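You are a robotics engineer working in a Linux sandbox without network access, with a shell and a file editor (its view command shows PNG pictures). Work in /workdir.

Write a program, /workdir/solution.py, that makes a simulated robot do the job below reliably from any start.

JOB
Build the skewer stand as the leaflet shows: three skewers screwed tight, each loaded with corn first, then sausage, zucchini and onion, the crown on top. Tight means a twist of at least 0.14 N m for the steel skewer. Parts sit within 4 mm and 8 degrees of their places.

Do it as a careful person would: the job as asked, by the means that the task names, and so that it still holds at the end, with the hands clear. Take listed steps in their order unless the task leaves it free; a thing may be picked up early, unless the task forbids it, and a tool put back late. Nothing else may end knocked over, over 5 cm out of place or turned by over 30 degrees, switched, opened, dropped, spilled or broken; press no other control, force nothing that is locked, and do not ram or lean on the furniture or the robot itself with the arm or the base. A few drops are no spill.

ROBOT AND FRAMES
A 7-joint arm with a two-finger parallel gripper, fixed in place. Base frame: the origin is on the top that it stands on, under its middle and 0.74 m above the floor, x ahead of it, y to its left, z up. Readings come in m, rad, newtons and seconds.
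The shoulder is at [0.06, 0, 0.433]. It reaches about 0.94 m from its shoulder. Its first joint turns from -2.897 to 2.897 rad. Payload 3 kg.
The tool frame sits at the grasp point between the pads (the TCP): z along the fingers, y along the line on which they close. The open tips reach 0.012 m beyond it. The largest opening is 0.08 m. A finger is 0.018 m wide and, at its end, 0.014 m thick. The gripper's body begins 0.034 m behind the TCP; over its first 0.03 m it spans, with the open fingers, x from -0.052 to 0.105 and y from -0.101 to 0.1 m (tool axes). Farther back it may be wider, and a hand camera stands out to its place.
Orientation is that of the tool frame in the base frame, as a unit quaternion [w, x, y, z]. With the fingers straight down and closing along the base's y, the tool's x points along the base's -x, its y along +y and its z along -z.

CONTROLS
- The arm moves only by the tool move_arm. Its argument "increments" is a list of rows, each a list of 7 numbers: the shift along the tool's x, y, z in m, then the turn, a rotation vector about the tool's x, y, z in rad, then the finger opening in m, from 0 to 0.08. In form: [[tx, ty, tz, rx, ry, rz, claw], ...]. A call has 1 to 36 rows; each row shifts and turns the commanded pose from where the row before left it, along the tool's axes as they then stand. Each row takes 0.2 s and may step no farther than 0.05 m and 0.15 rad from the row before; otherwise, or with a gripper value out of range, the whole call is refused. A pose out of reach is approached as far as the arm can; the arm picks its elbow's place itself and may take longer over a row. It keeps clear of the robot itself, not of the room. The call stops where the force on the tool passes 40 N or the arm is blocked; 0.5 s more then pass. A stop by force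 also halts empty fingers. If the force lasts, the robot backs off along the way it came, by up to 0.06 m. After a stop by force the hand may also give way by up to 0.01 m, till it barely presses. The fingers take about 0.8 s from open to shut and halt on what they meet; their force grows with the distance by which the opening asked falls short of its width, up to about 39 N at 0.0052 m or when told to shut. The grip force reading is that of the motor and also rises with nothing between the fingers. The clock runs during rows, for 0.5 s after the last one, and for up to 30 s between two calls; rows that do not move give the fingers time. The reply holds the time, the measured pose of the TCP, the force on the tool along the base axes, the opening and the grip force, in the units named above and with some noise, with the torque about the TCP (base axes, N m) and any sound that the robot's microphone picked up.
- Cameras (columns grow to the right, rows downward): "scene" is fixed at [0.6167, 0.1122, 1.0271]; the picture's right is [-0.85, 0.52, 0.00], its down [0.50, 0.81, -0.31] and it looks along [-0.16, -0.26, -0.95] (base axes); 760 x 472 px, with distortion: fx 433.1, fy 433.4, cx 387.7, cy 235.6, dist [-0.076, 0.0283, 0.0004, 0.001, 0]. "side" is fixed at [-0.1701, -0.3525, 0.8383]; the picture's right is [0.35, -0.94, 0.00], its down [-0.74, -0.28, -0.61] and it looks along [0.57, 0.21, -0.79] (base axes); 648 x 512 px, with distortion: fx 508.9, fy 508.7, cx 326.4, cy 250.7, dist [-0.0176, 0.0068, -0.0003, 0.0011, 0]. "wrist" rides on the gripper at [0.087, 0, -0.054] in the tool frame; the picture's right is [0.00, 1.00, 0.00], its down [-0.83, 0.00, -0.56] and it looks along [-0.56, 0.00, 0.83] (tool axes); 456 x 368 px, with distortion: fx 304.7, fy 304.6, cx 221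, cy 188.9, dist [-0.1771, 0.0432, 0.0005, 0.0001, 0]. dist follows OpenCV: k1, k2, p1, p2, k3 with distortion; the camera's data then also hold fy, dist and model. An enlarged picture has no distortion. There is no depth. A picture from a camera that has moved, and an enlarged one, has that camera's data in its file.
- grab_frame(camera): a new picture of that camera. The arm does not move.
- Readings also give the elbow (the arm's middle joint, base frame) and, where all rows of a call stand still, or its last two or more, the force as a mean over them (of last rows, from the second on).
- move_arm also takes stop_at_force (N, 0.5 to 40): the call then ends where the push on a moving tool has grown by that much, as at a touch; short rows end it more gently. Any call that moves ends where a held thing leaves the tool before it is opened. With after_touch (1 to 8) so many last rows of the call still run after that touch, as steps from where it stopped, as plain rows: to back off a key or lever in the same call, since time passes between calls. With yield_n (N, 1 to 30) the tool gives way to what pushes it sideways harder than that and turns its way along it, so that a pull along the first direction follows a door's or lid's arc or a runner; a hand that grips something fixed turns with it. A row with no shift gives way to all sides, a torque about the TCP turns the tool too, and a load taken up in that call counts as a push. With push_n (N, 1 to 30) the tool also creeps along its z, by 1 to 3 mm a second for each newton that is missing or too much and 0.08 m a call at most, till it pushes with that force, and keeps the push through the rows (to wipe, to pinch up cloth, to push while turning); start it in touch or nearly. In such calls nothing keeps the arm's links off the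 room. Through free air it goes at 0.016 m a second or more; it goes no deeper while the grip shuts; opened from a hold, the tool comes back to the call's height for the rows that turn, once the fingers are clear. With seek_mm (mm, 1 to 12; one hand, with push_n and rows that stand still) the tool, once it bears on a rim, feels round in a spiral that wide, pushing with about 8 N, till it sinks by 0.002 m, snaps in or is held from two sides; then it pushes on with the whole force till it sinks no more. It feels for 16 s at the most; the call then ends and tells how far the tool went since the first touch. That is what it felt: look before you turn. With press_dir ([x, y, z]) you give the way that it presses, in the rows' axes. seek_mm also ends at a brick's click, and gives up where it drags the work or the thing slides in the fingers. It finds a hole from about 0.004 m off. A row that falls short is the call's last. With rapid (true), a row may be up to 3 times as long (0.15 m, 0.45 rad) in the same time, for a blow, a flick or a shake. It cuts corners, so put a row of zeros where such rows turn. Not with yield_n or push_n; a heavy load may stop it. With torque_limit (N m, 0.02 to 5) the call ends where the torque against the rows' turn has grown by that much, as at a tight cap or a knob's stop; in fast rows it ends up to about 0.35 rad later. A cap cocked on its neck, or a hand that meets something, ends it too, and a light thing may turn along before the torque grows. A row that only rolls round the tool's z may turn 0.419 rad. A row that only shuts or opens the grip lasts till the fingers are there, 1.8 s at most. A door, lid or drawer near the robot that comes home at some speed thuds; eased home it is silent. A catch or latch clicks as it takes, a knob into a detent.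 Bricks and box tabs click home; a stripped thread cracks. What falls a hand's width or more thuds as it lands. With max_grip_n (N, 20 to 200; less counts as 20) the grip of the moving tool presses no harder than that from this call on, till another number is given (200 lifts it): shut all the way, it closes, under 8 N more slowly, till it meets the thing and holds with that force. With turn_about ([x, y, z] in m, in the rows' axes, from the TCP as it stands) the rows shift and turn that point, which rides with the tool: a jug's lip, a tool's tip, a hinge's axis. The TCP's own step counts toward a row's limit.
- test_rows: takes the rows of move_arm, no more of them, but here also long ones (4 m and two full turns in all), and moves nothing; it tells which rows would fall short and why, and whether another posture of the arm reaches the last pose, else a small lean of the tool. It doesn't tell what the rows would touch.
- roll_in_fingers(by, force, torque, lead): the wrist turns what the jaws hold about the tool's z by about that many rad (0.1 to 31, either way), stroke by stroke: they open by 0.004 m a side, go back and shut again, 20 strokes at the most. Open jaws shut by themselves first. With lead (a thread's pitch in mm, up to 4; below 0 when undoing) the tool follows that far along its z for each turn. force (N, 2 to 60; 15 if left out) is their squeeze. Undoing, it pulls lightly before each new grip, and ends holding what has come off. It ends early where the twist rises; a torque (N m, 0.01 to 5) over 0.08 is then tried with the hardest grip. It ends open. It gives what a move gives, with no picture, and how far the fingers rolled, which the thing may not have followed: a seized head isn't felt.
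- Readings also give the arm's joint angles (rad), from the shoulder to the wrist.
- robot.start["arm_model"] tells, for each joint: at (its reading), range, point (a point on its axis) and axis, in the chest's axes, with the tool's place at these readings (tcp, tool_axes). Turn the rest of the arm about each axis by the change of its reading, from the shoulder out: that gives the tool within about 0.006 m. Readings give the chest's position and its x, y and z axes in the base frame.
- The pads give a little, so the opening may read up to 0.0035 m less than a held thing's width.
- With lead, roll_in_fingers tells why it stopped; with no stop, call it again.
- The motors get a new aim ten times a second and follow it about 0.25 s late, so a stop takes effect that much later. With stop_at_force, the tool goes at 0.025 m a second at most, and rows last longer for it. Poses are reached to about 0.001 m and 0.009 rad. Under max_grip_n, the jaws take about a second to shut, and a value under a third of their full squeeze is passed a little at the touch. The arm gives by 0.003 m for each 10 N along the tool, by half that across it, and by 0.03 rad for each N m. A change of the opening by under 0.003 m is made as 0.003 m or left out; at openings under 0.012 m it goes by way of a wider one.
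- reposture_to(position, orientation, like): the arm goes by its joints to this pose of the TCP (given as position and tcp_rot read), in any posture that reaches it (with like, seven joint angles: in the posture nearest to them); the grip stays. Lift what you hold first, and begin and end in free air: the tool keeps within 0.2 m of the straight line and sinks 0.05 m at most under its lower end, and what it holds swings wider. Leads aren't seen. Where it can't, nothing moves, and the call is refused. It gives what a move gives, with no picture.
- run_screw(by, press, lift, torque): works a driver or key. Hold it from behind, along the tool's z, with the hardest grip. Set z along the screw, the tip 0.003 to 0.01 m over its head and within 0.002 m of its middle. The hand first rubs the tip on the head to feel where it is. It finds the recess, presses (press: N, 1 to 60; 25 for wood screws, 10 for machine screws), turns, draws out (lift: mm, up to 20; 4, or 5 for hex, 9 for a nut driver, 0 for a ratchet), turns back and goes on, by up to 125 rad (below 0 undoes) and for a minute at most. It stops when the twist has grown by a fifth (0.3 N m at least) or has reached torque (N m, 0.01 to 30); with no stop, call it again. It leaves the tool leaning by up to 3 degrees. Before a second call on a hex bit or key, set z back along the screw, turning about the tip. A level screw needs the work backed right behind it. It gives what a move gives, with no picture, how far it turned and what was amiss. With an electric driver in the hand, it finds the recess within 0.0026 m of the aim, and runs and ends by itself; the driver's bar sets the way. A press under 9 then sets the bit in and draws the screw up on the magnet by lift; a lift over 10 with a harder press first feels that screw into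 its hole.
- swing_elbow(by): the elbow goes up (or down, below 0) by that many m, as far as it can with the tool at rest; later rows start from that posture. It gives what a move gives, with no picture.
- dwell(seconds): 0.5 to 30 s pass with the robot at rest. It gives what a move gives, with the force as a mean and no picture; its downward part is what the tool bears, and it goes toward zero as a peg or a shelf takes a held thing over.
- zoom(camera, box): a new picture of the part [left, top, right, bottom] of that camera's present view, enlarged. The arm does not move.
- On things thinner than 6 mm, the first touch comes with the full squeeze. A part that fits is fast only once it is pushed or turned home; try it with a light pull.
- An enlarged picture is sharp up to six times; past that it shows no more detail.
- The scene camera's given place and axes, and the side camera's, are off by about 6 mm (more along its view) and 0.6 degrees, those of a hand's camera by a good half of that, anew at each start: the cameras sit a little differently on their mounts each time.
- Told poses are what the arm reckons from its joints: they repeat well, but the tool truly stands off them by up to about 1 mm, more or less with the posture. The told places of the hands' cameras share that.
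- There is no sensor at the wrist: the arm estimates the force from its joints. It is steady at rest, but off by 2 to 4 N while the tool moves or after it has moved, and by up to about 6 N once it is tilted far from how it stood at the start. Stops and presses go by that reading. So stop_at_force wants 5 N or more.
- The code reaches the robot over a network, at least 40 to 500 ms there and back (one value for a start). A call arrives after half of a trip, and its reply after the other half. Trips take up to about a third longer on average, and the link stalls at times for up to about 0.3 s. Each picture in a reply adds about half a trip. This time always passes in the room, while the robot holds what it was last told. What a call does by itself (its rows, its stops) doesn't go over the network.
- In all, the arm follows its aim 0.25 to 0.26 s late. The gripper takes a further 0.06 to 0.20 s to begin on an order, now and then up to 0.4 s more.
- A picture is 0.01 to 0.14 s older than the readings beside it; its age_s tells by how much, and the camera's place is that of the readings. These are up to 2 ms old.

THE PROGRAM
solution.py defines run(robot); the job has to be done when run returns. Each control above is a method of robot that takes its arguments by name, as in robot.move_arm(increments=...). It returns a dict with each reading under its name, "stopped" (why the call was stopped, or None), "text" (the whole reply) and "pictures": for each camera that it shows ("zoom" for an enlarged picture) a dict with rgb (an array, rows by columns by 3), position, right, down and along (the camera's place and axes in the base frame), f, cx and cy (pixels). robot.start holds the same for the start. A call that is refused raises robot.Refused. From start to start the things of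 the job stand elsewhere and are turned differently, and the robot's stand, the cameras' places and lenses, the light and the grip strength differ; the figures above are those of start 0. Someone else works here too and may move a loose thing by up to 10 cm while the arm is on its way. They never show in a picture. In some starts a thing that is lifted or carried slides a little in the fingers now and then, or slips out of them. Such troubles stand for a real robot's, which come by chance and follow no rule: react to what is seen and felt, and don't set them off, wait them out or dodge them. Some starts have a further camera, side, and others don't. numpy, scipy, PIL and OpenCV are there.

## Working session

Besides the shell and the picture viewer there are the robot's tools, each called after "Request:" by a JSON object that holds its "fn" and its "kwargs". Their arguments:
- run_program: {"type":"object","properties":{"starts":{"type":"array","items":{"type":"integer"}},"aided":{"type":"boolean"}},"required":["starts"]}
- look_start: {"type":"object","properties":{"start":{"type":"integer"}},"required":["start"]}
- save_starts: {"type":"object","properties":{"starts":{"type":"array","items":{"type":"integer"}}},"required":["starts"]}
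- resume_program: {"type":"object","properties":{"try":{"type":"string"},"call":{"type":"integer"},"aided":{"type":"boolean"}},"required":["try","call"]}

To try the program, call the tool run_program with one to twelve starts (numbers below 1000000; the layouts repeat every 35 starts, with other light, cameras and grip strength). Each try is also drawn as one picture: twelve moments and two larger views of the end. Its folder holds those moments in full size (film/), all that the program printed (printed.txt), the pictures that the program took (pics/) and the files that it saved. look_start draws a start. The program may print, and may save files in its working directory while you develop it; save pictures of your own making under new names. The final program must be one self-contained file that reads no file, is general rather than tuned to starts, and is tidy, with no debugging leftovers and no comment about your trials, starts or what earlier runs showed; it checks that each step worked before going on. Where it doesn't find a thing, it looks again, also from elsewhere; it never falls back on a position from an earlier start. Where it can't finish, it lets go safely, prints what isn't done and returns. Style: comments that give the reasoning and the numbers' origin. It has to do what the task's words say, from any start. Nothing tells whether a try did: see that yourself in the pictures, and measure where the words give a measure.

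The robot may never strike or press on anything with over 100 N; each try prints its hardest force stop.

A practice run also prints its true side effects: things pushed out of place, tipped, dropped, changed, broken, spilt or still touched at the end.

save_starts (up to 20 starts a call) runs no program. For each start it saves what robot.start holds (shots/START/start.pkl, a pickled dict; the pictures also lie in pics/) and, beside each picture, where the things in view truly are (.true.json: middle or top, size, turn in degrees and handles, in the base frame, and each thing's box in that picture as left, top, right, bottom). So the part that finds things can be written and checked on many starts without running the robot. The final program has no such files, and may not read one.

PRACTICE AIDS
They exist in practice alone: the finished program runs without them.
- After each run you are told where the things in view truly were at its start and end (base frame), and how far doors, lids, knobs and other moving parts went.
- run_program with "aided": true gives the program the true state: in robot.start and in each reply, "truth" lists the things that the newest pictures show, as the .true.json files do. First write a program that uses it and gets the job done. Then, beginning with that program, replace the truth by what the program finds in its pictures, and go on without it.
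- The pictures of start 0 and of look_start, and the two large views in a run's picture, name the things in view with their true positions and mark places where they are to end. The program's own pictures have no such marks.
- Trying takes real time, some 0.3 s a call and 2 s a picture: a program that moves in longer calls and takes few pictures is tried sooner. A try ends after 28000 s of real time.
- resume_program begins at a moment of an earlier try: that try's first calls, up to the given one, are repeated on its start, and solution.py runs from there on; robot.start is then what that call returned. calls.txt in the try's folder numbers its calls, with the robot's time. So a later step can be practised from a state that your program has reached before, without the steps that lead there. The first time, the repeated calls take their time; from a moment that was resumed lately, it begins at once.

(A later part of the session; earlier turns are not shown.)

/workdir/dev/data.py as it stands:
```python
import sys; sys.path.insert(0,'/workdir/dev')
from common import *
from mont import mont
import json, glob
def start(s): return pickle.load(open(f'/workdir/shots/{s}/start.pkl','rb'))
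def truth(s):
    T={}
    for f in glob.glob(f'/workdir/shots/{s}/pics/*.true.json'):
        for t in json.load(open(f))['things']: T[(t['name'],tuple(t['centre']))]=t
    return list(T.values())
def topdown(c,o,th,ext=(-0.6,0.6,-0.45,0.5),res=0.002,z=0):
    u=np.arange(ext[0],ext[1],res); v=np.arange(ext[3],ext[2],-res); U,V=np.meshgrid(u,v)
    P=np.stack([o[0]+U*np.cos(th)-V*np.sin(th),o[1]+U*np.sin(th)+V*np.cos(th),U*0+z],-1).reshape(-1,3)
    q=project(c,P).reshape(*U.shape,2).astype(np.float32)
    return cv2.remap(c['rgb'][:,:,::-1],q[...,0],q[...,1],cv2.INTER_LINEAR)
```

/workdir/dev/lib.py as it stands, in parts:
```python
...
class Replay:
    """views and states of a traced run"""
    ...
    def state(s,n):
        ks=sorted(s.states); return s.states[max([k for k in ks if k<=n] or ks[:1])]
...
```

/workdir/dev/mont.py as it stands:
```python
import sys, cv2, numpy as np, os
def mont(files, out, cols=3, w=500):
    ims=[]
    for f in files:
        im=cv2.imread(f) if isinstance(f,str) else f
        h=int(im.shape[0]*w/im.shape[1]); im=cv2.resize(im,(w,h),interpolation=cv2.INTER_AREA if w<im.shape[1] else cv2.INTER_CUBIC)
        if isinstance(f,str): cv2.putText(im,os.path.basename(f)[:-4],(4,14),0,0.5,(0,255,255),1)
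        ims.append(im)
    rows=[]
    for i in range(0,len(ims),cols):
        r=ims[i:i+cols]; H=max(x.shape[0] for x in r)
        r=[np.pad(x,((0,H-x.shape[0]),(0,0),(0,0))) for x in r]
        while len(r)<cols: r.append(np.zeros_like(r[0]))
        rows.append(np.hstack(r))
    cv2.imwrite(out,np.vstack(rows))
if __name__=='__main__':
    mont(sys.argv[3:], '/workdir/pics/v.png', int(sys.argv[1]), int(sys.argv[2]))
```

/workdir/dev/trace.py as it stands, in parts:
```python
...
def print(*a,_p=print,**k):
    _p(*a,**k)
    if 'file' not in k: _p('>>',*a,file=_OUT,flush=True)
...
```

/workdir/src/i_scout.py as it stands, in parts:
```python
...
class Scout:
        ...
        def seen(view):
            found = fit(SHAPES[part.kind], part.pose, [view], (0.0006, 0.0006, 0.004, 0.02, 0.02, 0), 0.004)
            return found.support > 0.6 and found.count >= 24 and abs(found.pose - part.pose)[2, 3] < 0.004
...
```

```bash
cd /workdir; cat src/j_hand.py src/k_job.py
```

```text
# ---------------------------------------------------------------------------- handling parts

FOOD_GRIP, FULL_GRIP = 20, 200  # N; the gentlest that the robot offers, and no limit
# Where a part catches on a rim, it is tried again this far aside (tool axes), on two rings
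# round the aim. The camera is least sure along x, so that comes first.
PECKS = [np.zeros(3), *circle(0.0011, 0, 6)[[0, 3, 1, 4, 2, 5]], *circle(0.0022, 0, 10)[[0, 5, 1, 6, 9, 4, 2, 7, 8, 3]]]


def squared(frame, height):
    """A part's pose in tool axes once the flat pads have closed on it at this height."""
    axis = unit(frame[:3, 2] * [1, 0, 1])
    turn = pose(turn=np.cross(frame[:3, 2], axis)) @ frame
    return pose(place(frame, height * UP) * [1, 0, 1] - height * axis, turn[:3, :3])


class Handler(Scout):
    """Takes parts, watches them in the fingers, and lets them go."""

    def __init__(self, robot):
        super().__init__(robot)
        self.in_sight = None  # the held part's pose as the camera measured it last

    def first_in_reach(self, plans, what):
        for plan in plans[:4]:
            route = self.layout.route(self.arm.tool, plan.path[-1], self.arm.reading["opening"], self.held)
            if route.gap > LEAST and self.arm.reaches(route.path + list(plan.path[::-1])):
                return plan
        raise Setback(f"there is no way to {what}")

    def in_vain(self, part, plan, why):
        """Note a failed try, so that the next goes for another part or comes from another side."""
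        part.misses += 1
        self.layout.bumps.append(plan.path[0])
        return Setback(f"the {part.kind} {why}")

    def reach_down(self, plans, what):
        """Put the open fingers round something, by the best of these plans. Returns that one."""
        plan = self.first_in_reach(plans, f"grip {what}")
        self.arm.opening = plan.opening
        self.travel(plan.path[-1])
        self.way_out = plan.path
        self.move(plan.path[::-1], stop_at_force=TOUCH + 2)
        return plan

    def close_in(self, part, planner):
        """Bring the open fingers to just before a part, looking on the way. Returns the plan."""
        for _ in range(3):
            plan = self.first_in_reach(planner(), f"reach the {part.kind}")
            planned = part.pose
            self.arm.opening = 0.08
            self.travel(plan.path[-1])
            views = [self.look()]
            self.notice(views[0])
            self.watch_pan(views[0])
            if part not in self.layout.loose or part.belief < SURE:
                raise self.in_vain(part, plan, "is not where it was")
            self.locate(part, views)
            plan = self.layout.adapted(plan, planned, part)
            if plan is None:
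                continue
            planned, self.way_out, self.arm.opening = part.pose, plan.path, plan.opening
            self.move(plan.path[:1:-1], rest=2)
            views.append(self.look())
            if not self.locate(part, views):
                raise self.in_vain(part, plan, "does not look as it should")
            plan = self.layout.adapted(plan, planned, part)
            if plan is not None:
                self.way_out = plan.path
                return plan
            self.withdraw()
        raise Setback(f"the {part.kind} cannot be approached")

    def make_room(self, part):
        """Pull a slice to a better place, if it lies where the hand would hardly get round it."""
        if not part.misses and any(plan.gap > ENOUGH / 2 for plan in self.layout.plan_take(part, self.arm.tool)):
            return
        pull = self.layout.best_pull(part, self.arm.tool)
        if pull is None:
            return
        plan = self.close_in(part, lambda: self.layout.plan_drag(part, pull, self.arm.tool))
        self.move([shifted(plan.path[0], 0.005 * UP)], stop_at_force=TOUCH)
        self.arm.sink(0.009, gently=0.009)
        self.move(self.arm.tool @ plan.work[1:], push_n=TOUCH)
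        part.pose, part.seen_from = shifted(part.pose, pull), np.inf
        self.way_out = descents(self.arm.tool[None], 0.1)[0]
        self.withdraw()

    def take(self, part, puts=None):
        if part.kind in FOODS:
            self.make_room(part)
        plan = self.close_in(part, lambda: self.layout.plan_take(part, self.arm.tool, puts))
        if not self.arm.follow(list(plan.path[1::-1]), stop_at_force=TOUCH):
            raise self.in_vain(part, plan, "lies where the hand meets something")
        self.grasp(Part(part.kind, squared(inverse(self.arm.tool) @ part.pose, GRIPS[part.kind][0])))
        self.in_sight = self.measure_held(self.look(), self.held.pose, 0.002).pose
        if not self.gripping():
            self.let_go()
            raise self.in_vain(part, plan, "is not between the fingers")
        self.layout.loose.remove(part)
        self.withdraw()

    def grasp(self, held):
        self.arm.grip(0.0, max_grip_n=FOOD_GRIP if held.kind in FOODS else FULL_GRIP)
        self.held = held

    def gripping(self):
        """Whether the opening fits the held part; the pads give by up to 0.0035."""
        return -0.004 < self.arm.reading["opening"] - GRIPS[self.held.kind][1] < 0.003

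    def measure_held(self, view, guess, reach):
        doubt = np.array([0.5, 0.5, 0.5, 12, 12, 12 * (self.held.kind == "crown")]) * reach
        if self.held.kind == "skewer":
            doubt[2:5] = 0
        found = fit(SHAPES[self.held.kind], view.tool @ guess, [view], doubt, reach)
        return found._replace(pose=inverse(view.tool) @ found.pose)

    def check_grip(self, view):
        """Compare the held part with how it looked when it was gripped, and follow it if it has slid."""
        if not self.gripping():
            raise Setback(f"the {self.held.kind} has slipped")
        now = likelier(*(self.measure_held(view, self.in_sight, reach) for reach in (0.002, 0.008)))
        outline = circle(0.015, top_of(self.held.kind), 8)
        before, after = (view.pixels(place(view.tool @ frame, outline)) for frame in (self.in_sight, now.pose))
        slide = np.linalg.norm(after - before, axis=1).mean() * np.linalg.norm(place(view.tool, now.pose[:3, 3]) - view.eye) / view.focal[0]
        if now.support < (0.48 if self.held.kind in FOODS else 0.3) or slide > 0.002:  # steel shows few edges
            raise Setback(f"the {self.held.kind} has slid in the fingers")
        if slide > 0.0007:
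            self.held.pose = squared(now.pose @ inverse(self.in_sight) @ self.held.pose, GRIPS[self.held.kind][0])
            self.in_sight = now.pose

    def let_go(self):
        self.arm.grip(min(GRIPS[self.held.kind][1] + RELEASE, 0.08))
        self.held = None

    def set_down(self):
        """Stand the held part on a free, level place, to take it anew."""
        held, layout = self.held, self.layout
        entry = HOVER - inverse(held.pose)[2, 3]
        for where in layout.free_places(held.kind, self.arm.tool[:3, 3])[:12]:
            goals = pose(where) @ (YAWS[:16:4] if held.kind == "crown" else YAWS[:1])
            plans = [plan for goal in goals for plan in layout.plan_put(held, goal, entry, self.arm.tool)
                     if plan.gap > ENOUGH]
            if plans:
                break
        plan = self.first_in_reach(plans, f"set the {held.kind} down")
        self.travel(plan.path[-1])
        self.way_out = plan.path
        if self.arm.sink(entry - 0.012):
            self.arm.sink(0.028, gently=0.028)
        layout.loose.append(Part(held.kind, layout.room.flat(self.arm.tool @ held.pose)))
        self.let_go()
        self.withdraw()

    def stand_up(self, fallen):
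        """Pick up a part that has fallen over, or into the pan, and stand it on the table."""
        self.layout.loose = [part for part in self.layout.loose if apart(part.spot, fallen.spot) > 0.03]
        plan = self.reach_down(self.layout.plan_pick_up(fallen, self.arm.tool), f"the fallen {fallen.kind}")
        self.grasp(Part(fallen.kind, plan.work))
        if not self.gripping():
            self.mirages.append(fallen.spot)
            raise Setback(f"the fallen {fallen.kind} is not between the fingers")
        self.withdraw()
        self.set_down()

    def find(self, kind, count, first=()):
        """Search till so many loose parts of a kind are known, and stand up a slice or skewer that is down.

        The search misses such a one, or takes it for upright; so all that it newly finds is examined.
        """
        self.arm.opening, known = 0.08, self.sure_of(kind)
        suspects = [] if self.search({kind: count}, first) else self.suspects(kind, first)
        fresh = [part.spot + top_of(kind) / 2 * UP for part in self.sure_of(kind) if part not in known]
        for middle in chain(fresh, suspects) if kind != "crown" else ():
            seen = self.examine(kind, middle)
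            # Propped on the board's edge, a slice leans by up to 0.25 and can be taken as usual.
            if seen and (tilt(seen.pose) > 0.35 or all(apart(seen.spot, part.spot) > 0.02 for part in self.sure_of(kind))):
                self.stand_up(seen)
                break

    def lower_onto(self, plan, deep_enough):
        """Line the held part up by eye and lower it along a plan, till its underside is deep enough."""
        on_pan = inverse(self.layout.pan) @ plan.path[0] @ self.held.pose
        drop = plan.path[-1, 2, 3] - plan.path[0, 2, 3]
        self.travel(plan.path[-1])
        self.way_out = descents(plan.path[:1], max(drop, HOVER - plan.path[0, 2, 3]))[0]
        for aside in PECKS:
            view = self.look()
            self.check_grip(view)
            self.locate_pan(view)
            goal = self.layout.pan @ on_pan @ inverse(self.held.pose)
            goal = shifted(goal, goal[:3, :3] @ aside * [1, 1, 0])
            self.arm.steer(self.held.pose[:3, 3], place(goal, self.held.pose[:3, 3]), 4)
            self.arm.sink(self.arm.tool[2, 3] - goal[2, 3], gently=2.5 * ABOVE)
            if self.gripping() and (self.arm.tool @ self.held.pose)[2, 3] < deep_enough:
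                return
            self.move([shifted(goal, (drop + 0.003) * UP), shifted(goal, drop * UP)], rest=1)
        raise Setback(f"the {self.held.kind} does not go on")

    def get_free(self):
        """Open the fingers unless they hold a loose part, and get the hand up."""
        if self.held and not self.gripping():
            self.let_go()
        elif not self.held and self.arm.reading["grip_force"] > 5:
            self.arm.grip(min(self.arm.reading["opening"] + RELEASE, 0.08))
        self.withdraw()

    def recover(self):
        """After a setback: get the hand up and empty, and find out where things are now."""
        held, below = self.held, self.arm.tool[:3, 3] * [1, 1, 0]
        self.get_free()
        if held and not self.held:
            self.find(held.kind, self.layout.missing(held.kind), [below])
        elif self.surveyed and not held:
            self.notice(self.look())
        if self.surveyed:
            self.follow_pan()
        if self.held:
            self.set_down()


# ---------------------------------------------------------------------------- the job

TRIES = 8  # for each part
LEAD = 0.001  # the thread's pitch
# A skewer is seated after three turns, and it follows the fingers to within 4 %. Much more
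# would do harm: a seated rod rolls between the pads and drags the pan along.
SPIN = 3.18 * TURN
TIGHT = 0.14  # N m, as the job asks
WRENCH_GRIP = 30  # N; on a foot that gives about 0.3 N m, and more would twist the pan round
STROKES = (1, 1, 1, 5 / 6, 4 / 6, 3 / 6)  # on a foot, as shares of the longest


class Builder(Handler):
    """The leaflet's steps. Each can be begun again after a setback."""

    def __init__(self, robot):
        super().__init__(robot)
        self.to_spin = 0.0  # how far the newest skewer has yet to be turned by its rod

    def steps(self):
        steps = {"find the parts": self.survey, "make room round the pan": self.draw_pan}
        for index in range(3):
            steps[f"screw on skewer {index + 1}"] = partial(self.screw_on, index)
            steps[f"tighten skewer {index + 1}"] = partial(self.tighten, index)
        for kind, index in product(FOODS, range(3)):
            steps[f"put {kind} on skewer {index + 1}"] = partial(self.load, kind, index)
        return {**steps, "put the crown on": partial(self.load, "crown", 2)}

    def persist(self, name, step, recover):
        """Do a step, recovering and trying again after each setback; returns whether it is done."""
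        for attempt in range(TRIES):
            try:
                if attempt:
                    recover()
                step()
                return True
            except (Setback, self.robot.Refused) as why:
                print(f"Try {attempt + 1} to {name} failed: {why}")
        return False

    def fetch(self, kind, puts):
        """Take the part of this kind that is surest and, of equals, most in the way: nearest to the pan."""
        self.unwind()
        self.find(kind, 1)
        parts = [part for part in self.layout.loose if part.kind == kind]
        if not parts:
            raise Setback(f"no {kind} is to be seen")
        middle = self.layout.pan[:3, 3]
        self.take(min(parts, key=lambda part: apart(part.spot, middle) - 2 * part.belief + 0.3 * part.misses), puts)

    def draw_pan(self):
        """Draw the pan forward a little if it stands so near the leaflet that a foot could not be turned."""
        plans = self.layout.plan_draw(self.arm.tool)
        if plans:
            plan = self.reach_down(plans, "a stud")
            self.arm.grip(0.0)
            self.layout.pan, self.way_out = shifted(self.layout.pan, plan.work), backed(plan.path, plan.work, 1)
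            self.move(self.way_out[:1], stop_at_force=3 * TOUCH)
            self.arm.grip(plan.opening)
            self.withdraw()
            self.follow_pan(moved=True)

    def turning(self, index, start, angle, step=0.13, lead=0.0):
        """Poses that turn the hand clockwise about a stud, sinking by lead for each turn."""
        stud = self.layout.stud(index)
        return [stud @ pose(-lead * part / TURN * UP, -part * UP) @ inverse(stud) @ start
                for part in np.linspace(0, angle, 2 + int(abs(angle) / step))[1:]]

    def set_on(self, index):
        """Set a skewer on its stud. Returns the plan for turning it, with the fingers still on its rod."""
        _, self.layout.order = self.layout.best_order(self.layout.pan)
        self.fetch("skewer", lambda held: self.layout.plan_strokes(index, held))
        plan = self.first_in_reach(self.layout.plan_strokes(index, self.held), "screw the skewer on")
        down = plan._replace(path=np.array([shifted(plan.path[0], -0.004 * UP), plan.path[-1]]))
        self.lower_onto(down, (THREAD_START + STUD_TOP) / 2)
        self.held, self.to_spin = None, SPIN
        self.layout.stacks[index].append("skewer")
        return plan

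    def screw_on(self, index):
        """Spin a skewer down by its rod, stroke by stroke."""
        plan = self.reach_down(self.layout.plan_strokes(index), "the rod") if self.layout.stacks[index] else self.set_on(index)
        start = self.arm.tool
        self.way_out = descents(start[None], HOVER - start[2, 3])[0]
        strokes = max(1, int(np.ceil(self.to_spin / plan.work)))
        angle = self.to_spin / strokes
        # Each stroke returns the way it went, so the fingers find the rod where they left
        # it. Only an upright hand turns quickly without straying.
        step = 0.3 if tilt(start) > np.pi - 0.05 else 0.14
        there = [start, *self.turning(index, start, angle, step, LEAD)]
        there, back = there + there[-1:] * 2, there[::-1] + there[:1] * 2
        rows = self.arm.rows(there + back, start, [0.0] * len(there) + [plan.opening] * len(back))
        self.arm.opening = plan.opening
        for _ in range(strokes):
            if not self.arm.send(rows, rapid=True):
                raise Setback(self.arm.reading["stopped"])
            self.to_spin -= angle
        self.withdraw()

    def wrench(self, index, start, angle, opening):
        """Grip a skewer's foot, turn it, let go and turn back. Returns the twist at the stroke's end.

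        The torque reading wanders by 0.1 N m with every move, but by only half that as the
        fingers open, so the twist is taken to be what drops then.
        """
        self.arm.grip(0.0, max_grip_n=WRENCH_GRIP)
        if abs(self.arm.reading["opening"] - 2 * FOOT_RADIUS) > 0.004:
            raise Setback("the skewer's foot is not between the fingers")
        there = self.turning(index, start, angle, 0.14)
        self.move(there)
        loaded = self.arm.reading["wrist_torque"][2]
        self.arm.grip(opening)
        twist = loaded - self.arm.reading["wrist_torque"][2]
        self.move(there[-2::-1] + [start])
        return twist

    def tighten(self, index):
        """The thin rod slips before it is tight, so the last 25 degrees are turned by the foot.

        The pads bite on it only once in 30 degrees, and best in a brisk stroke. So three
        strokes sweep more than that; the others end earlier, to feel the twist in a bite.
        A low reading is a reason to tighten again, but not to leave the stand unfinished.
        """
        twist = TIGHT
        for _ in range(3):
            if twist < TIGHT / 2:  # it hardly resists, so it may not be down yet
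                self.to_spin = SPIN / 2
                self.screw_on(index)
            self.unwind()
            self.follow_pan()
            if not self.layout.plan_tighten(index):
                self.take(min(self.layout.likely(), key=lambda part: apart(part.spot, self.layout.pan[:3, 3])))
                self.set_down()
            plan = self.reach_down(self.layout.plan_tighten(index), "the foot")
            start = self.arm.tool
            twists = [self.wrench(index, start, share * plan.work, plan.opening) for share in STROKES]
            twist = np.mean(sorted(twists)[-2:])
            self.withdraw()
            self.follow_pan()
            if twist >= TIGHT + 0.03:  # the two highest of some noisy readings overstate it by so much
                return
        print(f"Skewer {index + 1} was turned till the pads slipped; the twist felt like {twist:.2f} N m.")

    def load(self, kind, index):
        layout, stack = self.layout, self.layout.stacks[index]
        if kind not in stack:
            self.fetch(kind, lambda held: layout.plan_load(held, index, self.arm.tool))
            plan = self.first_in_reach(layout.plan_load(self.held, index, self.arm.tool), f"put the {kind} on")
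            self.lower_onto(plan, TIPS - 0.008)
            self.let_go()
            stack.append(kind)
            self.withdraw()
        self.arm.grip(0.08)
        if not self.in_place(Part(kind, layout.home(kind, index))):
            # It may only be hidden. It has gone astray if there is a loose one too many.
            if self.search({kind: layout.missing(kind) + 1}):
                stack.remove(kind)
                raise Setback(f"the {kind} is not on the stand")
            print(f"The {kind} went on, but could not be seen in its place.")

    def stand_clear(self):
        """Leave the hand empty and high over the table."""
        self.get_free()
        if self.held:
            self.set_down()
        if self.layout:
            angle, _, _, twist, _, _ = polar(self.arm.tool)
            self.travel(from_polar([angle, 0.4, 0.4, np.clip(twist, -0.5, 1.0), 0, 0]))


def run(robot):
    builder = Builder(robot)
    left = builder.steps()
    for name, step in list(left.items()):
        if not builder.persist(name, step, builder.recover):
            break
        del left[name]
    builder.persist("take the hand away", builder.stand_clear, builder.get_free)
    print(f"Not done: {', '.join(left)}." if left else "The stand is built.")
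```

```bash
cd /workdir; cat dev/trace.py dev/e41.py dev/e40.py dev/lib.py; ls -d tries/069* 2>/dev/null || ls | head -50
```

```text
# dev only: prints what the job does, and the truth beside it when aided
import time as _time, traceback as _tb, pickle
np.set_printoptions(precision=4,suppress=True,linewidth=200)
_KIND={'corn wheel':'corn','sausage slice':'sausage','zucchini slice':'zucchini','onion slice':'onion','steel skewer':'skewer','skewer crown':'crown','skewer pan':'pan'}
class _Spy:
    def __init__(s,r): s.r=r; s.start=r.start; s.Refused=r.Refused; s.n=0; s.t=0; s.truth=r.start.get('truth')
    def __getattr__(s,name):
        f=getattr(s.r,name)
        def g(**k):
            s.n+=1; o=f(**k); s.t=o.get('time',s.t)
            if o.get('truth'): s.truth=o['truth']
            _CALLS.append((s.n,s.t,name,*[o.get(k) for k in ('position','tcp_rot','joint angles','wrist_force','wrist_torque','opening','stopped','truth')]))
            heard=[l for l in o['text'].split('\n') if l.startswith('heard')]
            if o.get('stopped') or heard: _say(s,'  !',(o.get('stopped') or '').split(';')[0].replace('the force on the tool changed by as much as was asked','touch')[:150],*heard,'z',o['position'][2],'F',o['wrist_force'])
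            return o
        return g
_OUT=open('trace.txt','w'); _CALLS=[]
def _say(r,*a): print('%d/%.0f'%(r.n,r.t),*a,file=_OUT,flush=True)
def print(*a,_p=print,**k):
    _p(*a,**k)
    if 'file' not in k: _p('>>',*a,file=_OUT,flush=True)
def _near(r,kind,p):
    c=[t for t in (r.truth or []) if _KIND.get(t['name'])==kind]
    if not c: return ''
    t=min(c,key=lambda t:np.linalg.norm(np.array(t['centre'])-p)); return 'true-est %s tilt %s'%(((np.array(t['centre'])-p)*1e3).round(1),t['tilt'])
def _mid(kind,P): return place(P,(0.0105,0,0.017) if kind=='crown' else (0,0,(FOODS[kind].height if kind in FOODS else 0.156)/2))
def _wrap(cls,name,after,before=None):
    f=getattr(cls,name)
    def g(self,*a,**k):
        if before: before(self,*a,**k)
        o=f(self,*a,**k)
        if after: after(self,o,*a,**k)
        return o
    setattr(cls,name,g)
_VIEWS=[]
def _looked(s,v): (_VIEWS.append((s.robot.n,v.opening,dict(position=v.told[:3,3],right=v.told[:3,0],down=v.told[:3,1],along=v.told[:3,2]))),_keep(s))
_wrap(Scout,'look',_looked)
def _state(s):
    L=s.layout
    return dict(error=s.camera.error,wood=s.camera.wood,seat=s.camera.seat,room=(L.room.corner,*L.room.frames),pan=L.pan,order=L.order,stacks=[list(x) for x in L.stacks],loose=[(p.kind,p.pose,p.belief) for p in L.loose],held=s.held and (s.held.kind,s.held.pose,s.in_sight))
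_STATES={}
def _keep(s):
    if s.layout: _STATES[s.robot.n]=_state(s)
def _surveyed(s,o):
    _say(s.robot,'surveyed; seat',(s.camera.error[:3,3]*1e3).round(1),'pan',s.layout.pan[:2,3],_near(s.robot,'pan',place(s.layout.pan,(0.0117,0,0.013))),{k:[round(float(p.belief),1) for p in s.layout.loose if p.kind==k] for k in NEEDED})
_wrap(Scout,'survey',_surveyed)
_wrap(Scout,'locate',lambda s,o,part,views:(len(views)>1 or not o) and _say(s.robot,'  locate',len(views),part.kind,o,part.spot.round(3),'tilt %.0f'%np.degrees(tilt(part.pose)),_near(s.robot,part.kind,_mid(part.kind,part.pose))))
_wrap(Handler,'close_in',lambda s,p,part,*a:_say(s.robot,'  plan gap %.0f lean %.2f r %.2f twist %.0f q3 %.2f'%(p.gap*1e3,np.pi-tilt(p.path[0]),apart(part.spot,SHOULDER),np.degrees(polar(p.path[0])[3]),s.arm.reading['joint angles'][2])))
def _cg(s,view):
    _keep(s); P=view.tool@s.held.pose; now=s.measure_held(view,s.in_sight,0.002); d=inverse(s.in_sight)@now.pose
    _say(s.robot,'  held o',s.arm.reading['opening'],'ref-est',((s.in_sight-s.held.pose)[:3,3]*1e3).round(1),'now-ref',((now.pose-s.in_sight)[:3,3]*1e3).round(1),'%.1f deg s%.2f'%(np.degrees(np.linalg.norm(rotation_vector(d))),now.support),_near(s.robot,s.held.kind,_mid(s.held.kind,P)))
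_wrap(Handler,'check_grip',None,_cg)
_wrap(Scout,'locate_pan',lambda s,o,v:apart(s._pan[:3,3],s.layout.pan[:3,3])>0.0006 and _say(s.robot,'  pan moved',((s.layout.pan-s._pan)[:2,3]*1e3).round(1),'%.2f deg'%np.degrees(rotation_vector(s.layout.pan@inverse(s._pan))[2])),lambda s,v:setattr(s,'_pan',s.layout.pan))
_wrap(Scout,'follow_pan',lambda s,o,**k:_say(s.robot,'  follow_pan',((s.layout.pan-s._pan0)[:2,3]*1e3).round(1),'%.2f deg'%np.degrees(rotation_vector(s.layout.pan@inverse(s._pan0))[2]),_near(s.robot,'pan',place(s.layout.pan,(0.0117,0,0.013)))),lambda s,**k:setattr(s,'_pan0',s.layout.pan))
def _st(a,o,point,target,n): a._aim=(point,target); a._off=(place(a.tool,point)-target)[:2]
_wrap(Arm,'steer',_st)
_wrap(Arm,'sink',lambda a,o,*x,**k:k and hasattr(a,'_off') and _say(a.robot,'  sink off',(a._off*1e3).round(1),'->',((place(a.tool,a._aim[0])-a._aim[1])[:2]*1e3).round(1),'z %.4f'%place(a.tool,a._aim[0])[2]))
_wrap(Arm,'swing_to',None,lambda a,g:a.robot.n>40 and _say(a.robot,'  reposture from',np.round(a.reading['joint angles'],2)))
for _n in ('screw_on','tighten','load','set_down'):
    _wrap(Builder,_n,None,lambda s,*a,_n=_n:(_keep(s),_say(s.robot,_n.upper(),*a)))
def _tr(s,index,*a): _say(s.robot,'  skewer',[(t['centre'][2],t['yaw'],t['tilt']) for t in (s.robot.truth or []) if t['name']=='steel skewer' and apart(t['centre'],s.layout.stud(index)[:3,3])<0.02])
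_wrap(Builder,'screw_on',lambda s,o,i:_tr(s,i)); _wrap(Builder,'tighten',lambda s,o,i:(_tr(s,i),))
_wrap(Builder,'wrench',lambda s,o,*a:_say(s.robot,'  twist %.2f'%o,_CALLS[-4][8]))
_wrap(Scout,'in_place',lambda s,o,part:_say(s.robot,'  in_place',o,'looks',sum(v[0]>s._n0 for v in _VIEWS),_near(s.robot,part.kind,_mid(part.kind,part.pose))),lambda s,p:setattr(s,'_n0',s.robot.n))
def _sw(a):
    out=unit(Posture(a.tool[None]).wrist[0]-SHOULDER); left,e=unit(np.cross(UP,out)),a.reading['elbow']-SHOULDER
    return np.arctan2(e@left,e@np.cross(out,left))
_wrap(Arm,'lift_elbow',lambda a,o:abs(a._s[0])>0.2 and _say(a.robot,'  elbow %.2f -> %.2f q3 %.2f'%(a._s[0],_sw(a),a.reading['joint angles'][2]),((a.tool-a._s[1])[:3,3]*1e3).round(1)),lambda a:setattr(a,'_s',(_sw(a),a.tool)))
_wrap(Layout,'best_pull',lambda s,o,part,like:print('pull',part.kind,o))
_wrap(Layout,'plan_draw',lambda s,o,like:o and print('draw',o[0].work,o[0].gap))
_run=run
def run(robot):
    spy=_Spy(robot); t0=_time.time()
    try: _run(spy)
    except Exception: print(_tb.format_exc())
    finally:
        _say(spy,'END real %.0f cpu %.0f'%(_time.time()-t0,_time.process_time())); pickle.dump((_STATES,_VIEWS,_CALLS),open('states.pkl','wb'))
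_wrap(Scout,'examine',lambda s,o,kind,m:_say(s.robot,'  examine',kind,m.round(3),o and (o.spot.round(3),'tilt %.0f'%np.degrees(tilt(o.pose)),_near(s.robot,kind,_mid(kind,o.pose)))))
_FALLEN=[]
def _fell(s,f): _FALLEN.append((_state(s),f.kind,f.pose)); pickle.dump(_FALLEN,open('fallen.pkl','wb'))
_wrap(Handler,'stand_up',None,_fell)
_wrap(Handler,'reach_down',lambda s,p,plans,what:'fallen' in what and _say(s.robot,'  pick up gap %.0f lean %.2f later %.2f'%(p.gap*1e3,np.pi-tilt(p.path[0]),np.pi-tilt(p.work))))
# practice rig: each part of the kinds in DROP is let go once somewhere on its way
DROP=('skewer',); _dropped=set(); _lower=Handler.lower_onto
def _drop_first(self,plan,deep):
    key=(self.held.kind,self.layout.missing(self.held.kind))
    if self.held.kind in DROP and key not in _dropped:
        _dropped.add(key); rng=np.random.default_rng(int(abs(self.layout.pan[0,3])*1e6)+len(_dropped))
        path=self.layout.route(self.arm.tool,plan.path[-1],0.01,self.held).path
        steps=[s for a,b in zip([self.arm.tool,*path],path) for s in straight(a,b)]
        high=[k for k,s in enumerate(steps) if s[2,3]>0.25] or [len(steps)-1]; k=int(rng.choice(high))
        self.arm.opening=0.08; self.arm.send(self.arm.rows(steps[:k+3],None,[0.0]*k+[0.08]*3))
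        raise Setback('dropped on purpose at %d of %d'%(k,len(steps)))
    return _lower(self,plan,deep)
Handler.lower_onto=_drop_first
def _run(robot):
    b=Builder(robot)
    for name,step in b.steps().items():
        if 'tighten' in name or name.startswith('put'): continue
        if not b.persist(name,step,b.recover): print('FAILED',name); break
    else: print('done')
def _run(robot):
    import json
    run_, n, twist = json.load(open('/workdir/dev/e40.json'))
    b = restore(robot, run_, n); L = b.layout
    for k, kind in enumerate(FOODS):
        def topple():
            part = min(b.sure_of(kind), key=lambda p: abs(apart(p.spot, SHOULDER) - 0.45))
            grip = pose((0, 0, 0.02)) @ FINGERS_DOWN @ pose(turn=(0, -0.45, 0))
            plan = b.reach_down(best_first(L.ranked(ways_out(part.pose @ YAWS @ grip), 0.07, 0, b.arm.tool, without=part)), 'x')
            b.arm.grip(0.0, max_grip_n=20); L.loose.remove(part); b.held = Part(kind, inverse(grip)); b.withdraw()
            for spot_ in L.free_places(kind, b.arm.tool[:3, 3])[:20]:
                tools = pose(spot_ + 0.034 * UP) @ YAWS @ FINGERS_DOWN @ pose(turn=(0, 0.95, 0))
                plans = [p for p in best_first(L.ranked(descents(tools, 0.18), 0.07, 0, hand_pose(spot_, twist + k))) if p.gap > 0.006]
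                if plans: break
            p = b.first_in_reach(plans, 'tip'); b.travel(p.path[-1]); b.way_out = p.path; b.move(p.path[::-1], stop_at_force=8)
            b.let_go(); b.arm.grip(0.08); b.withdraw(); return spot_
        try: where = topple()
        except Setback as e: print('no topple', e); b.get_free(); continue
        T = lambda: [(t['centre'], t['tilt']) for t in robot.grab_frame(camera='scene')['truth'] if _KIND.get(t['name']) == kind]
        print(kind, where, T())
        b.persist('find', lambda: b.find(kind, 3, [where]), b.recover)
        print(kind, T())
        b.persist('load', lambda: b.load(kind, 0), b.recover)
import sys, glob, pickle, json
sys.path.insert(0,'/workdir/dev')
exec(''.join(open(f).read() for f in sorted(glob.glob('/workdir/src/[a-y]_*.py'))))
from mont import mont
from data import truth
np.set_printoptions(precision=4,suppress=True,linewidth=200)
def surveys(only=None):
    out={}
    for f in sorted(glob.glob('/workdir/runs/01[34]_start*/log.pkl')):
        s=int(f.split('start')[1].split('/')[0])
        if only and s not in only: continue
        log,st=pickle.load(open(f,'rb')); cam=Camera(st)
        out[s]=[View(c,cam,0.08) for l,c,t in log]
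    return out
def bgr(v,s=1,gam=0.8):
    return cv2.resize((255*(v.rgb[:,:,::-1]/255.)**gam).astype(np.uint8),None,fx=s,fy=s,interpolation=cv2.INTER_CUBIC)
def dots(im,q,s=1,col=(0,0,255),r=0):
    for p in q: cv2.circle(im,tuple(np.round((p+0.5)*s-0.5).astype(int)),r,col,-1)
def show(L,cols,w): mont(L,'/workdir/pics/v.png',cols,w)
KIND={'corn wheel':'corn','sausage slice':'sausage','zucchini slice':'zucchini','onion slice':'onion','steel skewer':'skewer','skewer crown':'crown','skewer pan':'pan'}
def true_pose(t,room=None):
    k=KIND[t['name']]; c=np.array(t['centre']); yaw=np.radians(t['yaw'])
    if k=='pan': return pose(c*[1,1,0],(yaw-np.pi/2)*UP)@pose((-0.0117,0,0))
    if k=='crown': return pose(c-0.017*UP,(yaw+np.pi/2)*UP)@pose((-0.0105,0,0))
    P=pose(c)
    if t['tilt']>3 and room is not None and k in FOODS:
        l=place(inverse(room.frames[1]),c); d=np.r_[l[:2]-BOARD[0,:2],BOARD[1,:2]-l[:2]]; i=d.argmin()
        out=room.corner[:3,:3]@[[-1,0,0],[0,-1,0],[1,0,0],[0,1,0]][i]
        P=pose(c,np.cross(UP,out)*np.radians(t['tilt']))
    return P@pose(-(FOODS[k].height if k in FOODS else SKEWER_LENGTH)/2*UP)
def true_layout(s):
    room=Room(*pickle.load(open('/workdir/dev/rooms.pkl','rb'))[s]); T=[t for t in truth(s) if t['name'] in KIND]
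    lay=Layout(room,[true_pose(t) for t in T if t['name']=='skewer pan'][0])
    lay.loose=[Part(KIND[t['name']],true_pose(t,room)) for t in T if t['name']!='skewer pan']
    return lay
def load(run):
    d=glob.glob(f'/workdir/runs/{run}')[0]; log,st=pickle.load(open(d+'/log.pkl','rb')); cam=Camera(st)
    files=[f for f in sorted(glob.glob(d+'/pics/*_wrist.png'),key=lambda f:int(f.split('/')[-1].split('_')[0])) if '/000_' not in f]
    assert len(files)>=len(log),(len(files),len(log))
    for e,f in zip(log,files):
        e['file']=f; e['view']=View(dict(e['pic'],rgb=cv2.imread(f)[:,:,::-1]),cam,e['opening'])
    return log,st,cam
def offsets(shape,frame,v,reach=0.002):
    """rows: body xyz, along xyz, outward offset (m), clear, for the points in view"""
    E=shape(place(inverse(frame),v.eye)); tagged=[]
    p=Probe(v,shape,frame,reach); o,c=p.peaks()
    return np.c_[E[p.use,:6],o,c]
def calibrated(run,s):
    log,st,cam=load(run); lay=true_layout(s); cam.wood=wood_colour([e['view'] for e in log[:7]])
    V=[e['view'] for e in log if e['tag'].startswith('pan')]
    f=fit(pan_shape,lay.pan,V,(0.003,0.003,0,0,0,0.03),0.012,seat_doubt=(0.003,0.003,0.007,0.006,0.006,0.006))
    f=fit(pan_shape,f.pose,V,(0.001,0.001,0,0,0,0.01),0.003,seat_doubt=(0.002,0.002,0.002,0.004,0.004,0.004))
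    cam.doubt=0.002
    for e in log: e['view']=View(dict(e['pic'],rgb=cv2.imread(e['file'])[:,:,::-1]),cam,e['opening'])
    return log,cam,f.pose
def crop(v,P,size,pts=None,n=380,gam=0.7):
    q=v.pixels(P); h=size*v.focal[0]/np.linalg.norm(P-v.eye)/2; k=2*h/n
    M=np.array([[k,0,q[0]-h],[0,k,q[1]-h]]); im=cv2.warpAffine(bgr(v,1,gam),M,(n,n),flags=cv2.INTER_CUBIC|cv2.WARP_INVERSE_MAP)
    if pts is not None:
        for p in (v.pixels(pts)-q+h)/k: cv2.circle(im,tuple(np.round(p).astype(int).clip(-999,999)),1,(0,0,255),-1)
    return im
def drawn(v,shape,frame,size,z=0.012,**k): return crop(v,place(frame,(0,0,z)),size,place(frame,shape(place(inverse(frame),v.eye))[:,:3]),**k)
def quick(s):
    """the calibrated views of run 016, from the stored calibration"""
    log,st,cam=load(f'016_start{s}'); cam.error,cam.wood,pan=pickle.load(open('/workdir/dev/cal.pkl','rb'))[s]; cam.doubt=0.002
    for e in log: e['view']=View(dict(e['pic'],rgb=cv2.imread(e['file'])[:,:,::-1]),cam,e['opening'])
    return log,cam,pan
class Replay:
    """views and states of a traced run"""
    def __init__(s,run):
        s.dir=glob.glob(f'/workdir/runs/{run}')[0]; d=pickle.load(open(s.dir+'/states.pkl','rb')); s.states,s.views=d[:2]; s.calls=d[2] if len(d)>2 else None
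        s.files=[f for f in sorted(glob.glob(s.dir+'/pics/*_wrist.png'),key=lambda f:int(f.split('/')[-1].split('_')[0])) if '/000_' not in f]
    def state(s,n):
        ks=sorted(s.states); return s.states[max([k for k in ks if k<=n] or ks[:1])]
    def builder(s,n):
        st=s.state(n); b=Builder.__new__(Builder); b.camera=Camera.__new__(Camera); b.camera.__dict__.update(error=st['error'],wood=st['wood'],seat=st['seat'],doubt=0.002)
        L=b.layout=Layout(Room(*st['room']),st['pan']); L.order=st.get('order',(0,1,2)); L.stacks=[list(x) for x in st['stacks']]; L.loose=[Part(*p) for p in st['loose']]
        b.held=st['held'] and Part(*st['held'][:2]); b.in_sight=st['held'] and st['held'][2]; return b
    def view(s,n,b=None):
        b=b or s.builder(n); k=min(range(len(s.views)),key=lambda k:abs(s.views[k][0]-n)); f=s.files[k]
        j=json.load(open(f[:-4]+'.json')); j['rgb']=cv2.imread(f)[:,:,::-1]
        if len(s.views[k])>2: j.update(s.views[k][2])
        j.setdefault('f',j.get('fx')); return View(j,b.camera,s.views[k][1])
def masked(v): im=bgr(v); im[v.open==0]=im[v.open==0]//2+np.uint8([60,0,0]); return im
def true_at(R,n,room):
    """true parts at call n of an aided run (the newest truth that lists them)"""
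    T=next((c[10] for c in R.calls if c[0]>=n and c[10]),None)
    return [Part(KIND[t['name']],true_pose(t,room)) for t in T or [] if t['name'] in KIND and t['name']!='skewer pan']
def fk(s,q):
    """joint points and axes in the base frame"""
    m=pickle.load(open(f'/workdir/shots/{s}/start.pkl','rb'))['arm_model']; T=pose((0,0,0.433)); pts=[];axs=[]
    for k in range(7):
        p,a=np.array(m['point'][k]),unit(np.array(m['axis'][k])); pts.append(place(T,p)); axs.append(T[:3,:3]@a)
        T=T@pose(p,a*(q[k]-m['at'][k]))@pose(-p)
    return np.array(pts),np.array(axs),T@pose(m['tcp'],np.transpose(m['tool_axes']))
def tool_of(c): w,x,y,z=c[4]; return pose(c[3],Rotation.from_quat([x,y,z,w]).as_matrix())
dev
pics
runs
shots
solution.py
src
src_022
src_027
src_035
src_046
src_058
src_059
src_064x
start0
trace.txt
```

```bash
cd /workdir; for s in 119 114; do echo == $s; cut -c1-190 runs/069_start$s/trace.txt | grep -v 'held o\|plan gap\|elbow' | head -70; done
```

```text
== 119
62/117 surveyed; seat [-1.5  2.1  8.7] pan [0.3169 0.3891] true-est [-0.2 -0.3  0. ] tilt 0 {'skewer': [1.0, 1.0, 1.0, 0.1], 'corn': [1.0, 1.0, 1.0], 'sausage': [1.0, 1.0, 1.0], 'zucchini': 
62/117 SCREW_ON 0
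67/128   locate 2 skewer True [0.397 0.222 0.   ] tilt 0 true-est [-0.6  0.1  0. ] tilt 0
73/141   !  heard: thud z 0.3305 F [1.7, -1.7, -1.3]
>> Try 1 to screw on skewer 1 failed: dropped on purpose at 10 of 37
86/173   examine skewer [0.368 0.095 0.009] None
93/198   examine skewer [0.377 0.282 0.009] (array([0.377, 0.27 , 0.01 ]), 'tilt 75', 'true-est [-0.8  4.6 -1.5] tilt 79')
96/216   pick up gap 12 lean 0.52 later 0.90
98/220 SET_DOWN
104/243   ! stopped in row 25: touch z 0.098 F [-0.7, -1.6, 3.4]
114/261   follow_pan [ 0.2 -0.1] -0.04 deg true-est [-0.3 -0.2  0. ] tilt 0
114/261 SCREW_ON 0
119/273   locate 2 skewer True [0.345 0.162 0.   ] tilt 0 true-est [-0.7  0.3  0. ] tilt 0
130/296   ! stopped in row 14: touch z 0.1528 F [-2.6, -1.1, 1.1]
130/296   sink off [0.2 0.1] -> [-0.8  0.3] z 0.0171
143/377   skewer [(0.092, 35.0, 0)]
143/377 SCREW_ON 1
148/386   locate 2 skewer True [0.369 0.096 0.   ] tilt 0 true-est [-73.5 257.5  14. ] tilt 0
154/399   !  heard: thud z 0.2485 F [0.8, 0.7, 1.3]
>> Try 1 to screw on skewer 2 failed: dropped on purpose at 10 of 15
165/436   reposture from [ 2.48  0.56 -2.23  2.61  0.53  0.96 -1.41]
206/562   examine skewer [0.355 0.42  0.014] None
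213/587   examine skewer [0.16  0.504 0.014] None
219/603   examine skewer [0.082 0.372 0.014] None
226/626   examine skewer [0.454 0.543 0.014] None
232/644   examine skewer [0.208 0.615 0.014] None
239/668   examine skewer [0.418 0.501 0.014] None
245/690   examine skewer [0.37  0.612 0.014] None
255/726   examine skewer [0.184 0.201 0.014] None
262/749   examine skewer [0.223 0.153 0.014] None
267/770   reposture from [ 1.02 -0.4  -0.52  2.63 -0.25  0.88 -0.81]
273/784   examine skewer [0.457 0.216 0.014] None
279/799   examine skewer [0.454 0.411 0.014] None
285/810   examine skewer [0.169 0.15  0.014] None
295/839   examine skewer [0.46  0.278 0.014] None
308/871   examine skewer [0.561 0.644 0.014] None
316/898   examine skewer [0.215 0.508 0.014] None
325/922   examine skewer [0.147 0.63  0.014] None
331/943   examine skewer [0.198 0.561 0.014] None
339/971   examine skewer [0.149 0.562 0.014] None
345/996   examine skewer [0.143 0.694 0.014] None
351/1016   examine skewer [0.032 0.703 0.014] None
359/1046   examine skewer [0.422 0.69  0.014] None
365/1066   examine skewer [0.245 0.684 0.014] None
371/1086   examine skewer [0.416 0.609 0.014] None
380/1117   examine skewer [0.45  0.307 0.014] None
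388/1137   examine skewer [ 0.242 -0.037  0.014] None
402/1178   examine skewer [0.451 0.35  0.014] None
416/1222   examine skewer [0.337 0.523 0.014] None
424/1238   follow_pan [0.2 0. ] 0.16 deg true-est [-0.6 -0.2  0. ] tilt 0
424/1238 SCREW_ON 1
429/1246   locate 2 skewer True [0.001 0.509 0.   ] tilt 0 true-est [-0.3  1.2  0. ] tilt 0
441/1271   ! stopped in row 13: touch z 0.1529 F [0.5, -0.2, 1.2]
441/1271   sink off [0.1 0.1] -> [-0.6  0. ] z 0.0176
447/1314   skewer [(0.092, 12.0, 0)]
447/1314 SCREW_ON 2
451/1327   reposture from [ 1.55 -0.39 -0.46  2.64 -0.22  0.87  0.16]
502/1481   examine skewer [0.351 0.404 0.014] None
508/1495   examine skewer [0.561 0.644 0.014] None
519/1532   examine skewer [0.45  0.443 0.014] None
527/1559   examine skewer [0.453 0.479 0.014] None
534/1584   examine skewer [0.144 0.506 0.014] None
546/1626   examine skewer [0.155 0.578 0.014] None
553/1646   examine skewer [0.185 0.2   0.014] None
559/1662   examine skewer [0.083 0.371 0.014] None
568/1693   examine skewer [0.227 0.155 0.014] None
573/1713   reposture from [ 0.95 -0.39 -0.44  2.64 -0.21  0.86 -0.84]
579/1728   examine skewer [0.452 0.221 0.014] None
586/1750   examine skewer [0.452 0.365 0.014] None
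592/1766   examine skewer [0.458 0.263 0.014] None
== 114
56/96 surveyed; seat [ 0.8  4.2 -7.5] pan [ 0.323  -0.3239] true-est [-0.9 -0.6  0. ] tilt 0 {'skewer': [1.0, 1.0, 1.0], 'corn': [1.0, 1.0, 1.0], 'sausage': [1.0, 1.0, 1.0], 'zucchini': [1.0
56/96 SCREW_ON 0
58/105   reposture from [-0.36 -0.4  -0.53  2.63 -0.27  0.88  0.71]
65/115   locate 2 skewer True [ 0.176 -0.416  0.   ] tilt 0 true-est [ 0.3 -0.6  0. ] tilt 0
71/126   !  heard: thud z 0.331 F [-1.6, 0.9, 0.5]
>> Try 1 to screw on skewer 1 failed: dropped on purpose at 12 of 28
84/163   reposture from [-0.73 -0.42  0.59  2.64  0.29  0.88 -0.22]
105/219   examine skewer [ 0.203 -0.389  0.009] (array([ 0.212, -0.384,  0.024]), 'tilt 98', 'true-est [-1.9 -1.5 -3.7] tilt 95')
>> Try 2 to screw on skewer 1 failed: there is no way to grip the fallen skewer
114/234   follow_pan [0.1 0. ] -0.03 deg true-est [-1.  -0.6  0. ] tilt 0
114/234 SCREW_ON 0
119/242   locate 2 skewer True [ 0.115 -0.402  0.   ] tilt 0 true-est [ 0.3 -0.7  0. ] tilt 0
128/262   ! stopped in row 18: touch z 0.1531 F [-0.1, 1.9, 0.8]
128/262   sink off [0.1 0. ] -> [-0.1 -0.3] z 0.0173
134/304   skewer [(0.092, -5.0, 0)]
134/304 SCREW_ON 1
136/310   reposture from [-0.55 -0.38 -0.4   2.64 -0.19  0.86 -0.85]
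143/319   locate 2 skewer True [ 0.052 -0.415  0.   ] tilt 0 true-est [ 91.   -8.4 -69. ] tilt 95
149/332   !  heard: thud z 0.3315 F [0.2, 0.3, -0.2]
>> Try 1 to screw on skewer 2 failed: dropped on purpose at 17 of 24
154/347   reposture from [-0.77 -0.35 -0.17  2.64 -0.07  0.86 -0.95]
207/497   examine skewer [ 0.302 -0.38   0.014] None
214/520   examine skewer [ 0.185 -0.251  0.014] None
221/543   examine skewer [ 0.149 -0.29   0.014] None
228/567   examine skewer [ 0.521 -0.467  0.014] None
234/586   examine skewer [ 0.557 -0.449  0.014] None
243/616   examine skewer [ 0.124 -0.244  0.014] None
250/638   examine skewer [ 0.55  -0.301  0.014] None
256/653   examine skewer [ 0.451 -0.445  0.014] None
262/670   examine skewer [ 0.199 -0.496  0.014] None
268/686   examine skewer [ 0.358 -0.502  0.014] None
277/707   examine skewer [ 0.005 -0.106  0.014] None
283/724   examine skewer [ 0.131 -0.505  0.014] None
292/757   examine skewer [ 0.459 -0.31   0.014] None
299/777   examine skewer [ 0.654 -0.202  0.014] None
305/795   examine skewer [ 0.435 -0.499  0.014] None
311/813   reposture from [-0.68 -0.4   0.53  2.64  0.27  0.88 -0.21]
319/834   examine skewer [ 0.535 -0.199  0.014] None
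328/858   examine skewer [ 0.463 -0.232  0.014] None
335/874   examine skewer [ 0.604 -0.208  0.014] None
345/898   examine skewer [-0.073 -0.061  0.014] None
355/938   examine skewer [ 0.539 -0.112  0.014] None
366/966   examine skewer [ 0.452 -0.398  0.014] None
374/986   examine skewer [ 0.17  -0.409  0.014] (array([ 0.197, -0.394,  0.006]), 'tilt 92', 'true-est [14.4  8.9  5.4] tilt 95')
>> Try 2 to screw on skewer 2 failed: there is no way to grip the fallen skewer
383/1000   follow_pan [-0.8  0.4] -0.38 deg true-est [-0.1 -0.8  0. ] tilt 0
383/1000 SCREW_ON 1
391/1018   examine skewer [ 0.205 -0.389  0.009] (array([ 0.212, -0.383,  0.019]), 'tilt 97', 'true-est [-2.2 -1.5 -0.4] tilt 95')
394/1033   pick up gap 21 lean 0.52 later 1.20
396/1036 SET_DOWN
401/1056   ! stopped in row 26: touch z 0.0467 F [-1.4, 1.8, 2.0]
401/1056   sink off [0.1 0. ] -> [-380.7  -80.2] z -0.0021
408/1069   locate 2 skewer True [ 0.018 -0.39   0.   ] tilt 0 true-est [ 0. -0.  0.] tilt 0
421/1091   ! stopped in row 13: touch z 0.1529 F [0.7, -3.2, -4.4]
421/1091   sink off [-0.3  1. ] -> [-0.7 -0.5] z 0.0174
432/1177   skewer [(0.092, -58.0, 0)]
432/1177 SCREW_ON 2
449/1227   reposture from [-0.68 -0.4   0.54  2.63  0.26  0.88 -0.2 ]
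483/1322   examine skewer [ 0.297 -0.377  0.014] None
489/1344   examine skewer [ 0.465 -0.233  0.014] None
495/1363   examine skewer [ 0.465 -0.464  0.014] None
504/1388   examine skewer [ 0.606 -0.209  0.014] None
513/1419   examine skewer [ 0.461 -0.313  0.014] None
520/1440   examine skewer [ 0.656 -0.202  0.014] None
526/1457   examine skewer [ 0.452 -0.502  0.014] None
532/1475   examine skewer [ 0.509 -0.466  0.014] None
541/1502   examine skewer [ 0.121 -0.24   0.014] None
548/1524   examine skewer [ 0.178 -0.252  0.014] None
554/1545   examine skewer [ 0.175 -0.501  0.014] None
561/1568   examine skewer [ 0.211 -0.504  0.014] None
```

```bash
cd /workdir/dev; cat > t120.py <<'E'
from lib import *
for s in range(112,120):
    R=Replay(f'069_start{s}'); seen={}
    for c in R.calls:
        for t in c[10] or []:
            if t['name']=='steel skewer':
                key=(round(t['centre'][0],2),round(t['centre'][1],2),round(t['centre'][2],2))
                if (t['tilt']>3 or 0.08<t['centre'][2]<0.1 and abs(t['centre'][2]-0.092)>0.001) and t['centre'][2]<0.12: seen.setdefault(key,[c[0],c[0],t['centre'],t['tilt'],t['yaw']])[1]=c[0]
    print(s,'pan',R.state(10**6)['pan'][:2,3])
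    for k,v in seen.items():
        if v[1]-v[0]>5: print('   ',v)
E
python3 t120.py
```

```text
112 pan [ 0.3122 -0.3217]
    [71, 110, [0.167, -0.474, 0.048], 62, -180.0]
    [276, 282, [0.315, -0.364, 0.094], 0, -148.0]
113 pan [0.2981 0.3239]
    [72, 400, [0.279, 0.295, 0.095], 0, 141.0]
114 pan [ 0.3222 -0.3232]
    [71, 395, [0.143, -0.423, 0.009], 95, -50.0]
    [423, 429, [0.33, -0.365, 0.094], 0, 54.0]
115 pan [ 0.3441 -0.2891]
    [67, 638, [0.295, -0.291, 0.086], 0, 11.0]
    [522, 638, [0.438, 0.098, 0.008], 95, -2.0]
116 pan [ 0.3782 -0.3093]
    [68, 424, [0.34, -0.29, 0.095], 0, 63.0]
117 pan [ 0.3286 -0.3252]
    [70, 163, [0.129, -0.342, 0.009], 95, -84.0]
    [197, 204, [0.292, -0.304, 0.094], 0, -60.0]
    [220, 279, [-0.025, -0.384, 0.018], 87, 87.0]
118 pan [ 0.2795 -0.3256]
    [68, 92, [0.076, -0.326, 0.009], 95, -153.0]
    [95, 112, [0.312, 0.014, 0.01], 94, -107.0]
119 pan [0.3173 0.3887]
    [73, 97, [0.368, 0.35, 0.028], 80, 7.0]
```

```bash
cd /workdir; ls runs/069_start119 runs/069_start119/film | head -40; ls runs | tail -12
```

```text
runs/069_start119:
calls.txt
fallen.pkl
film
film.png
pics
printed.txt
solution.py
states.pkl
trace.txt

runs/069_start119/film:
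00_0s.png
01_78s.png
02_183s.png
03_469s.png
04_811s.png
05_1124s.png
06_1545s.png
07_2123s.png
08_2765s.png
09_3406s.png
10_3978s.png
11_4546s.png
065_start111
066_start111
067_start111
068_start111
069_start112
069_start113
069_start114
069_start115
069_start116
069_start117
069_start118
069_start119
```

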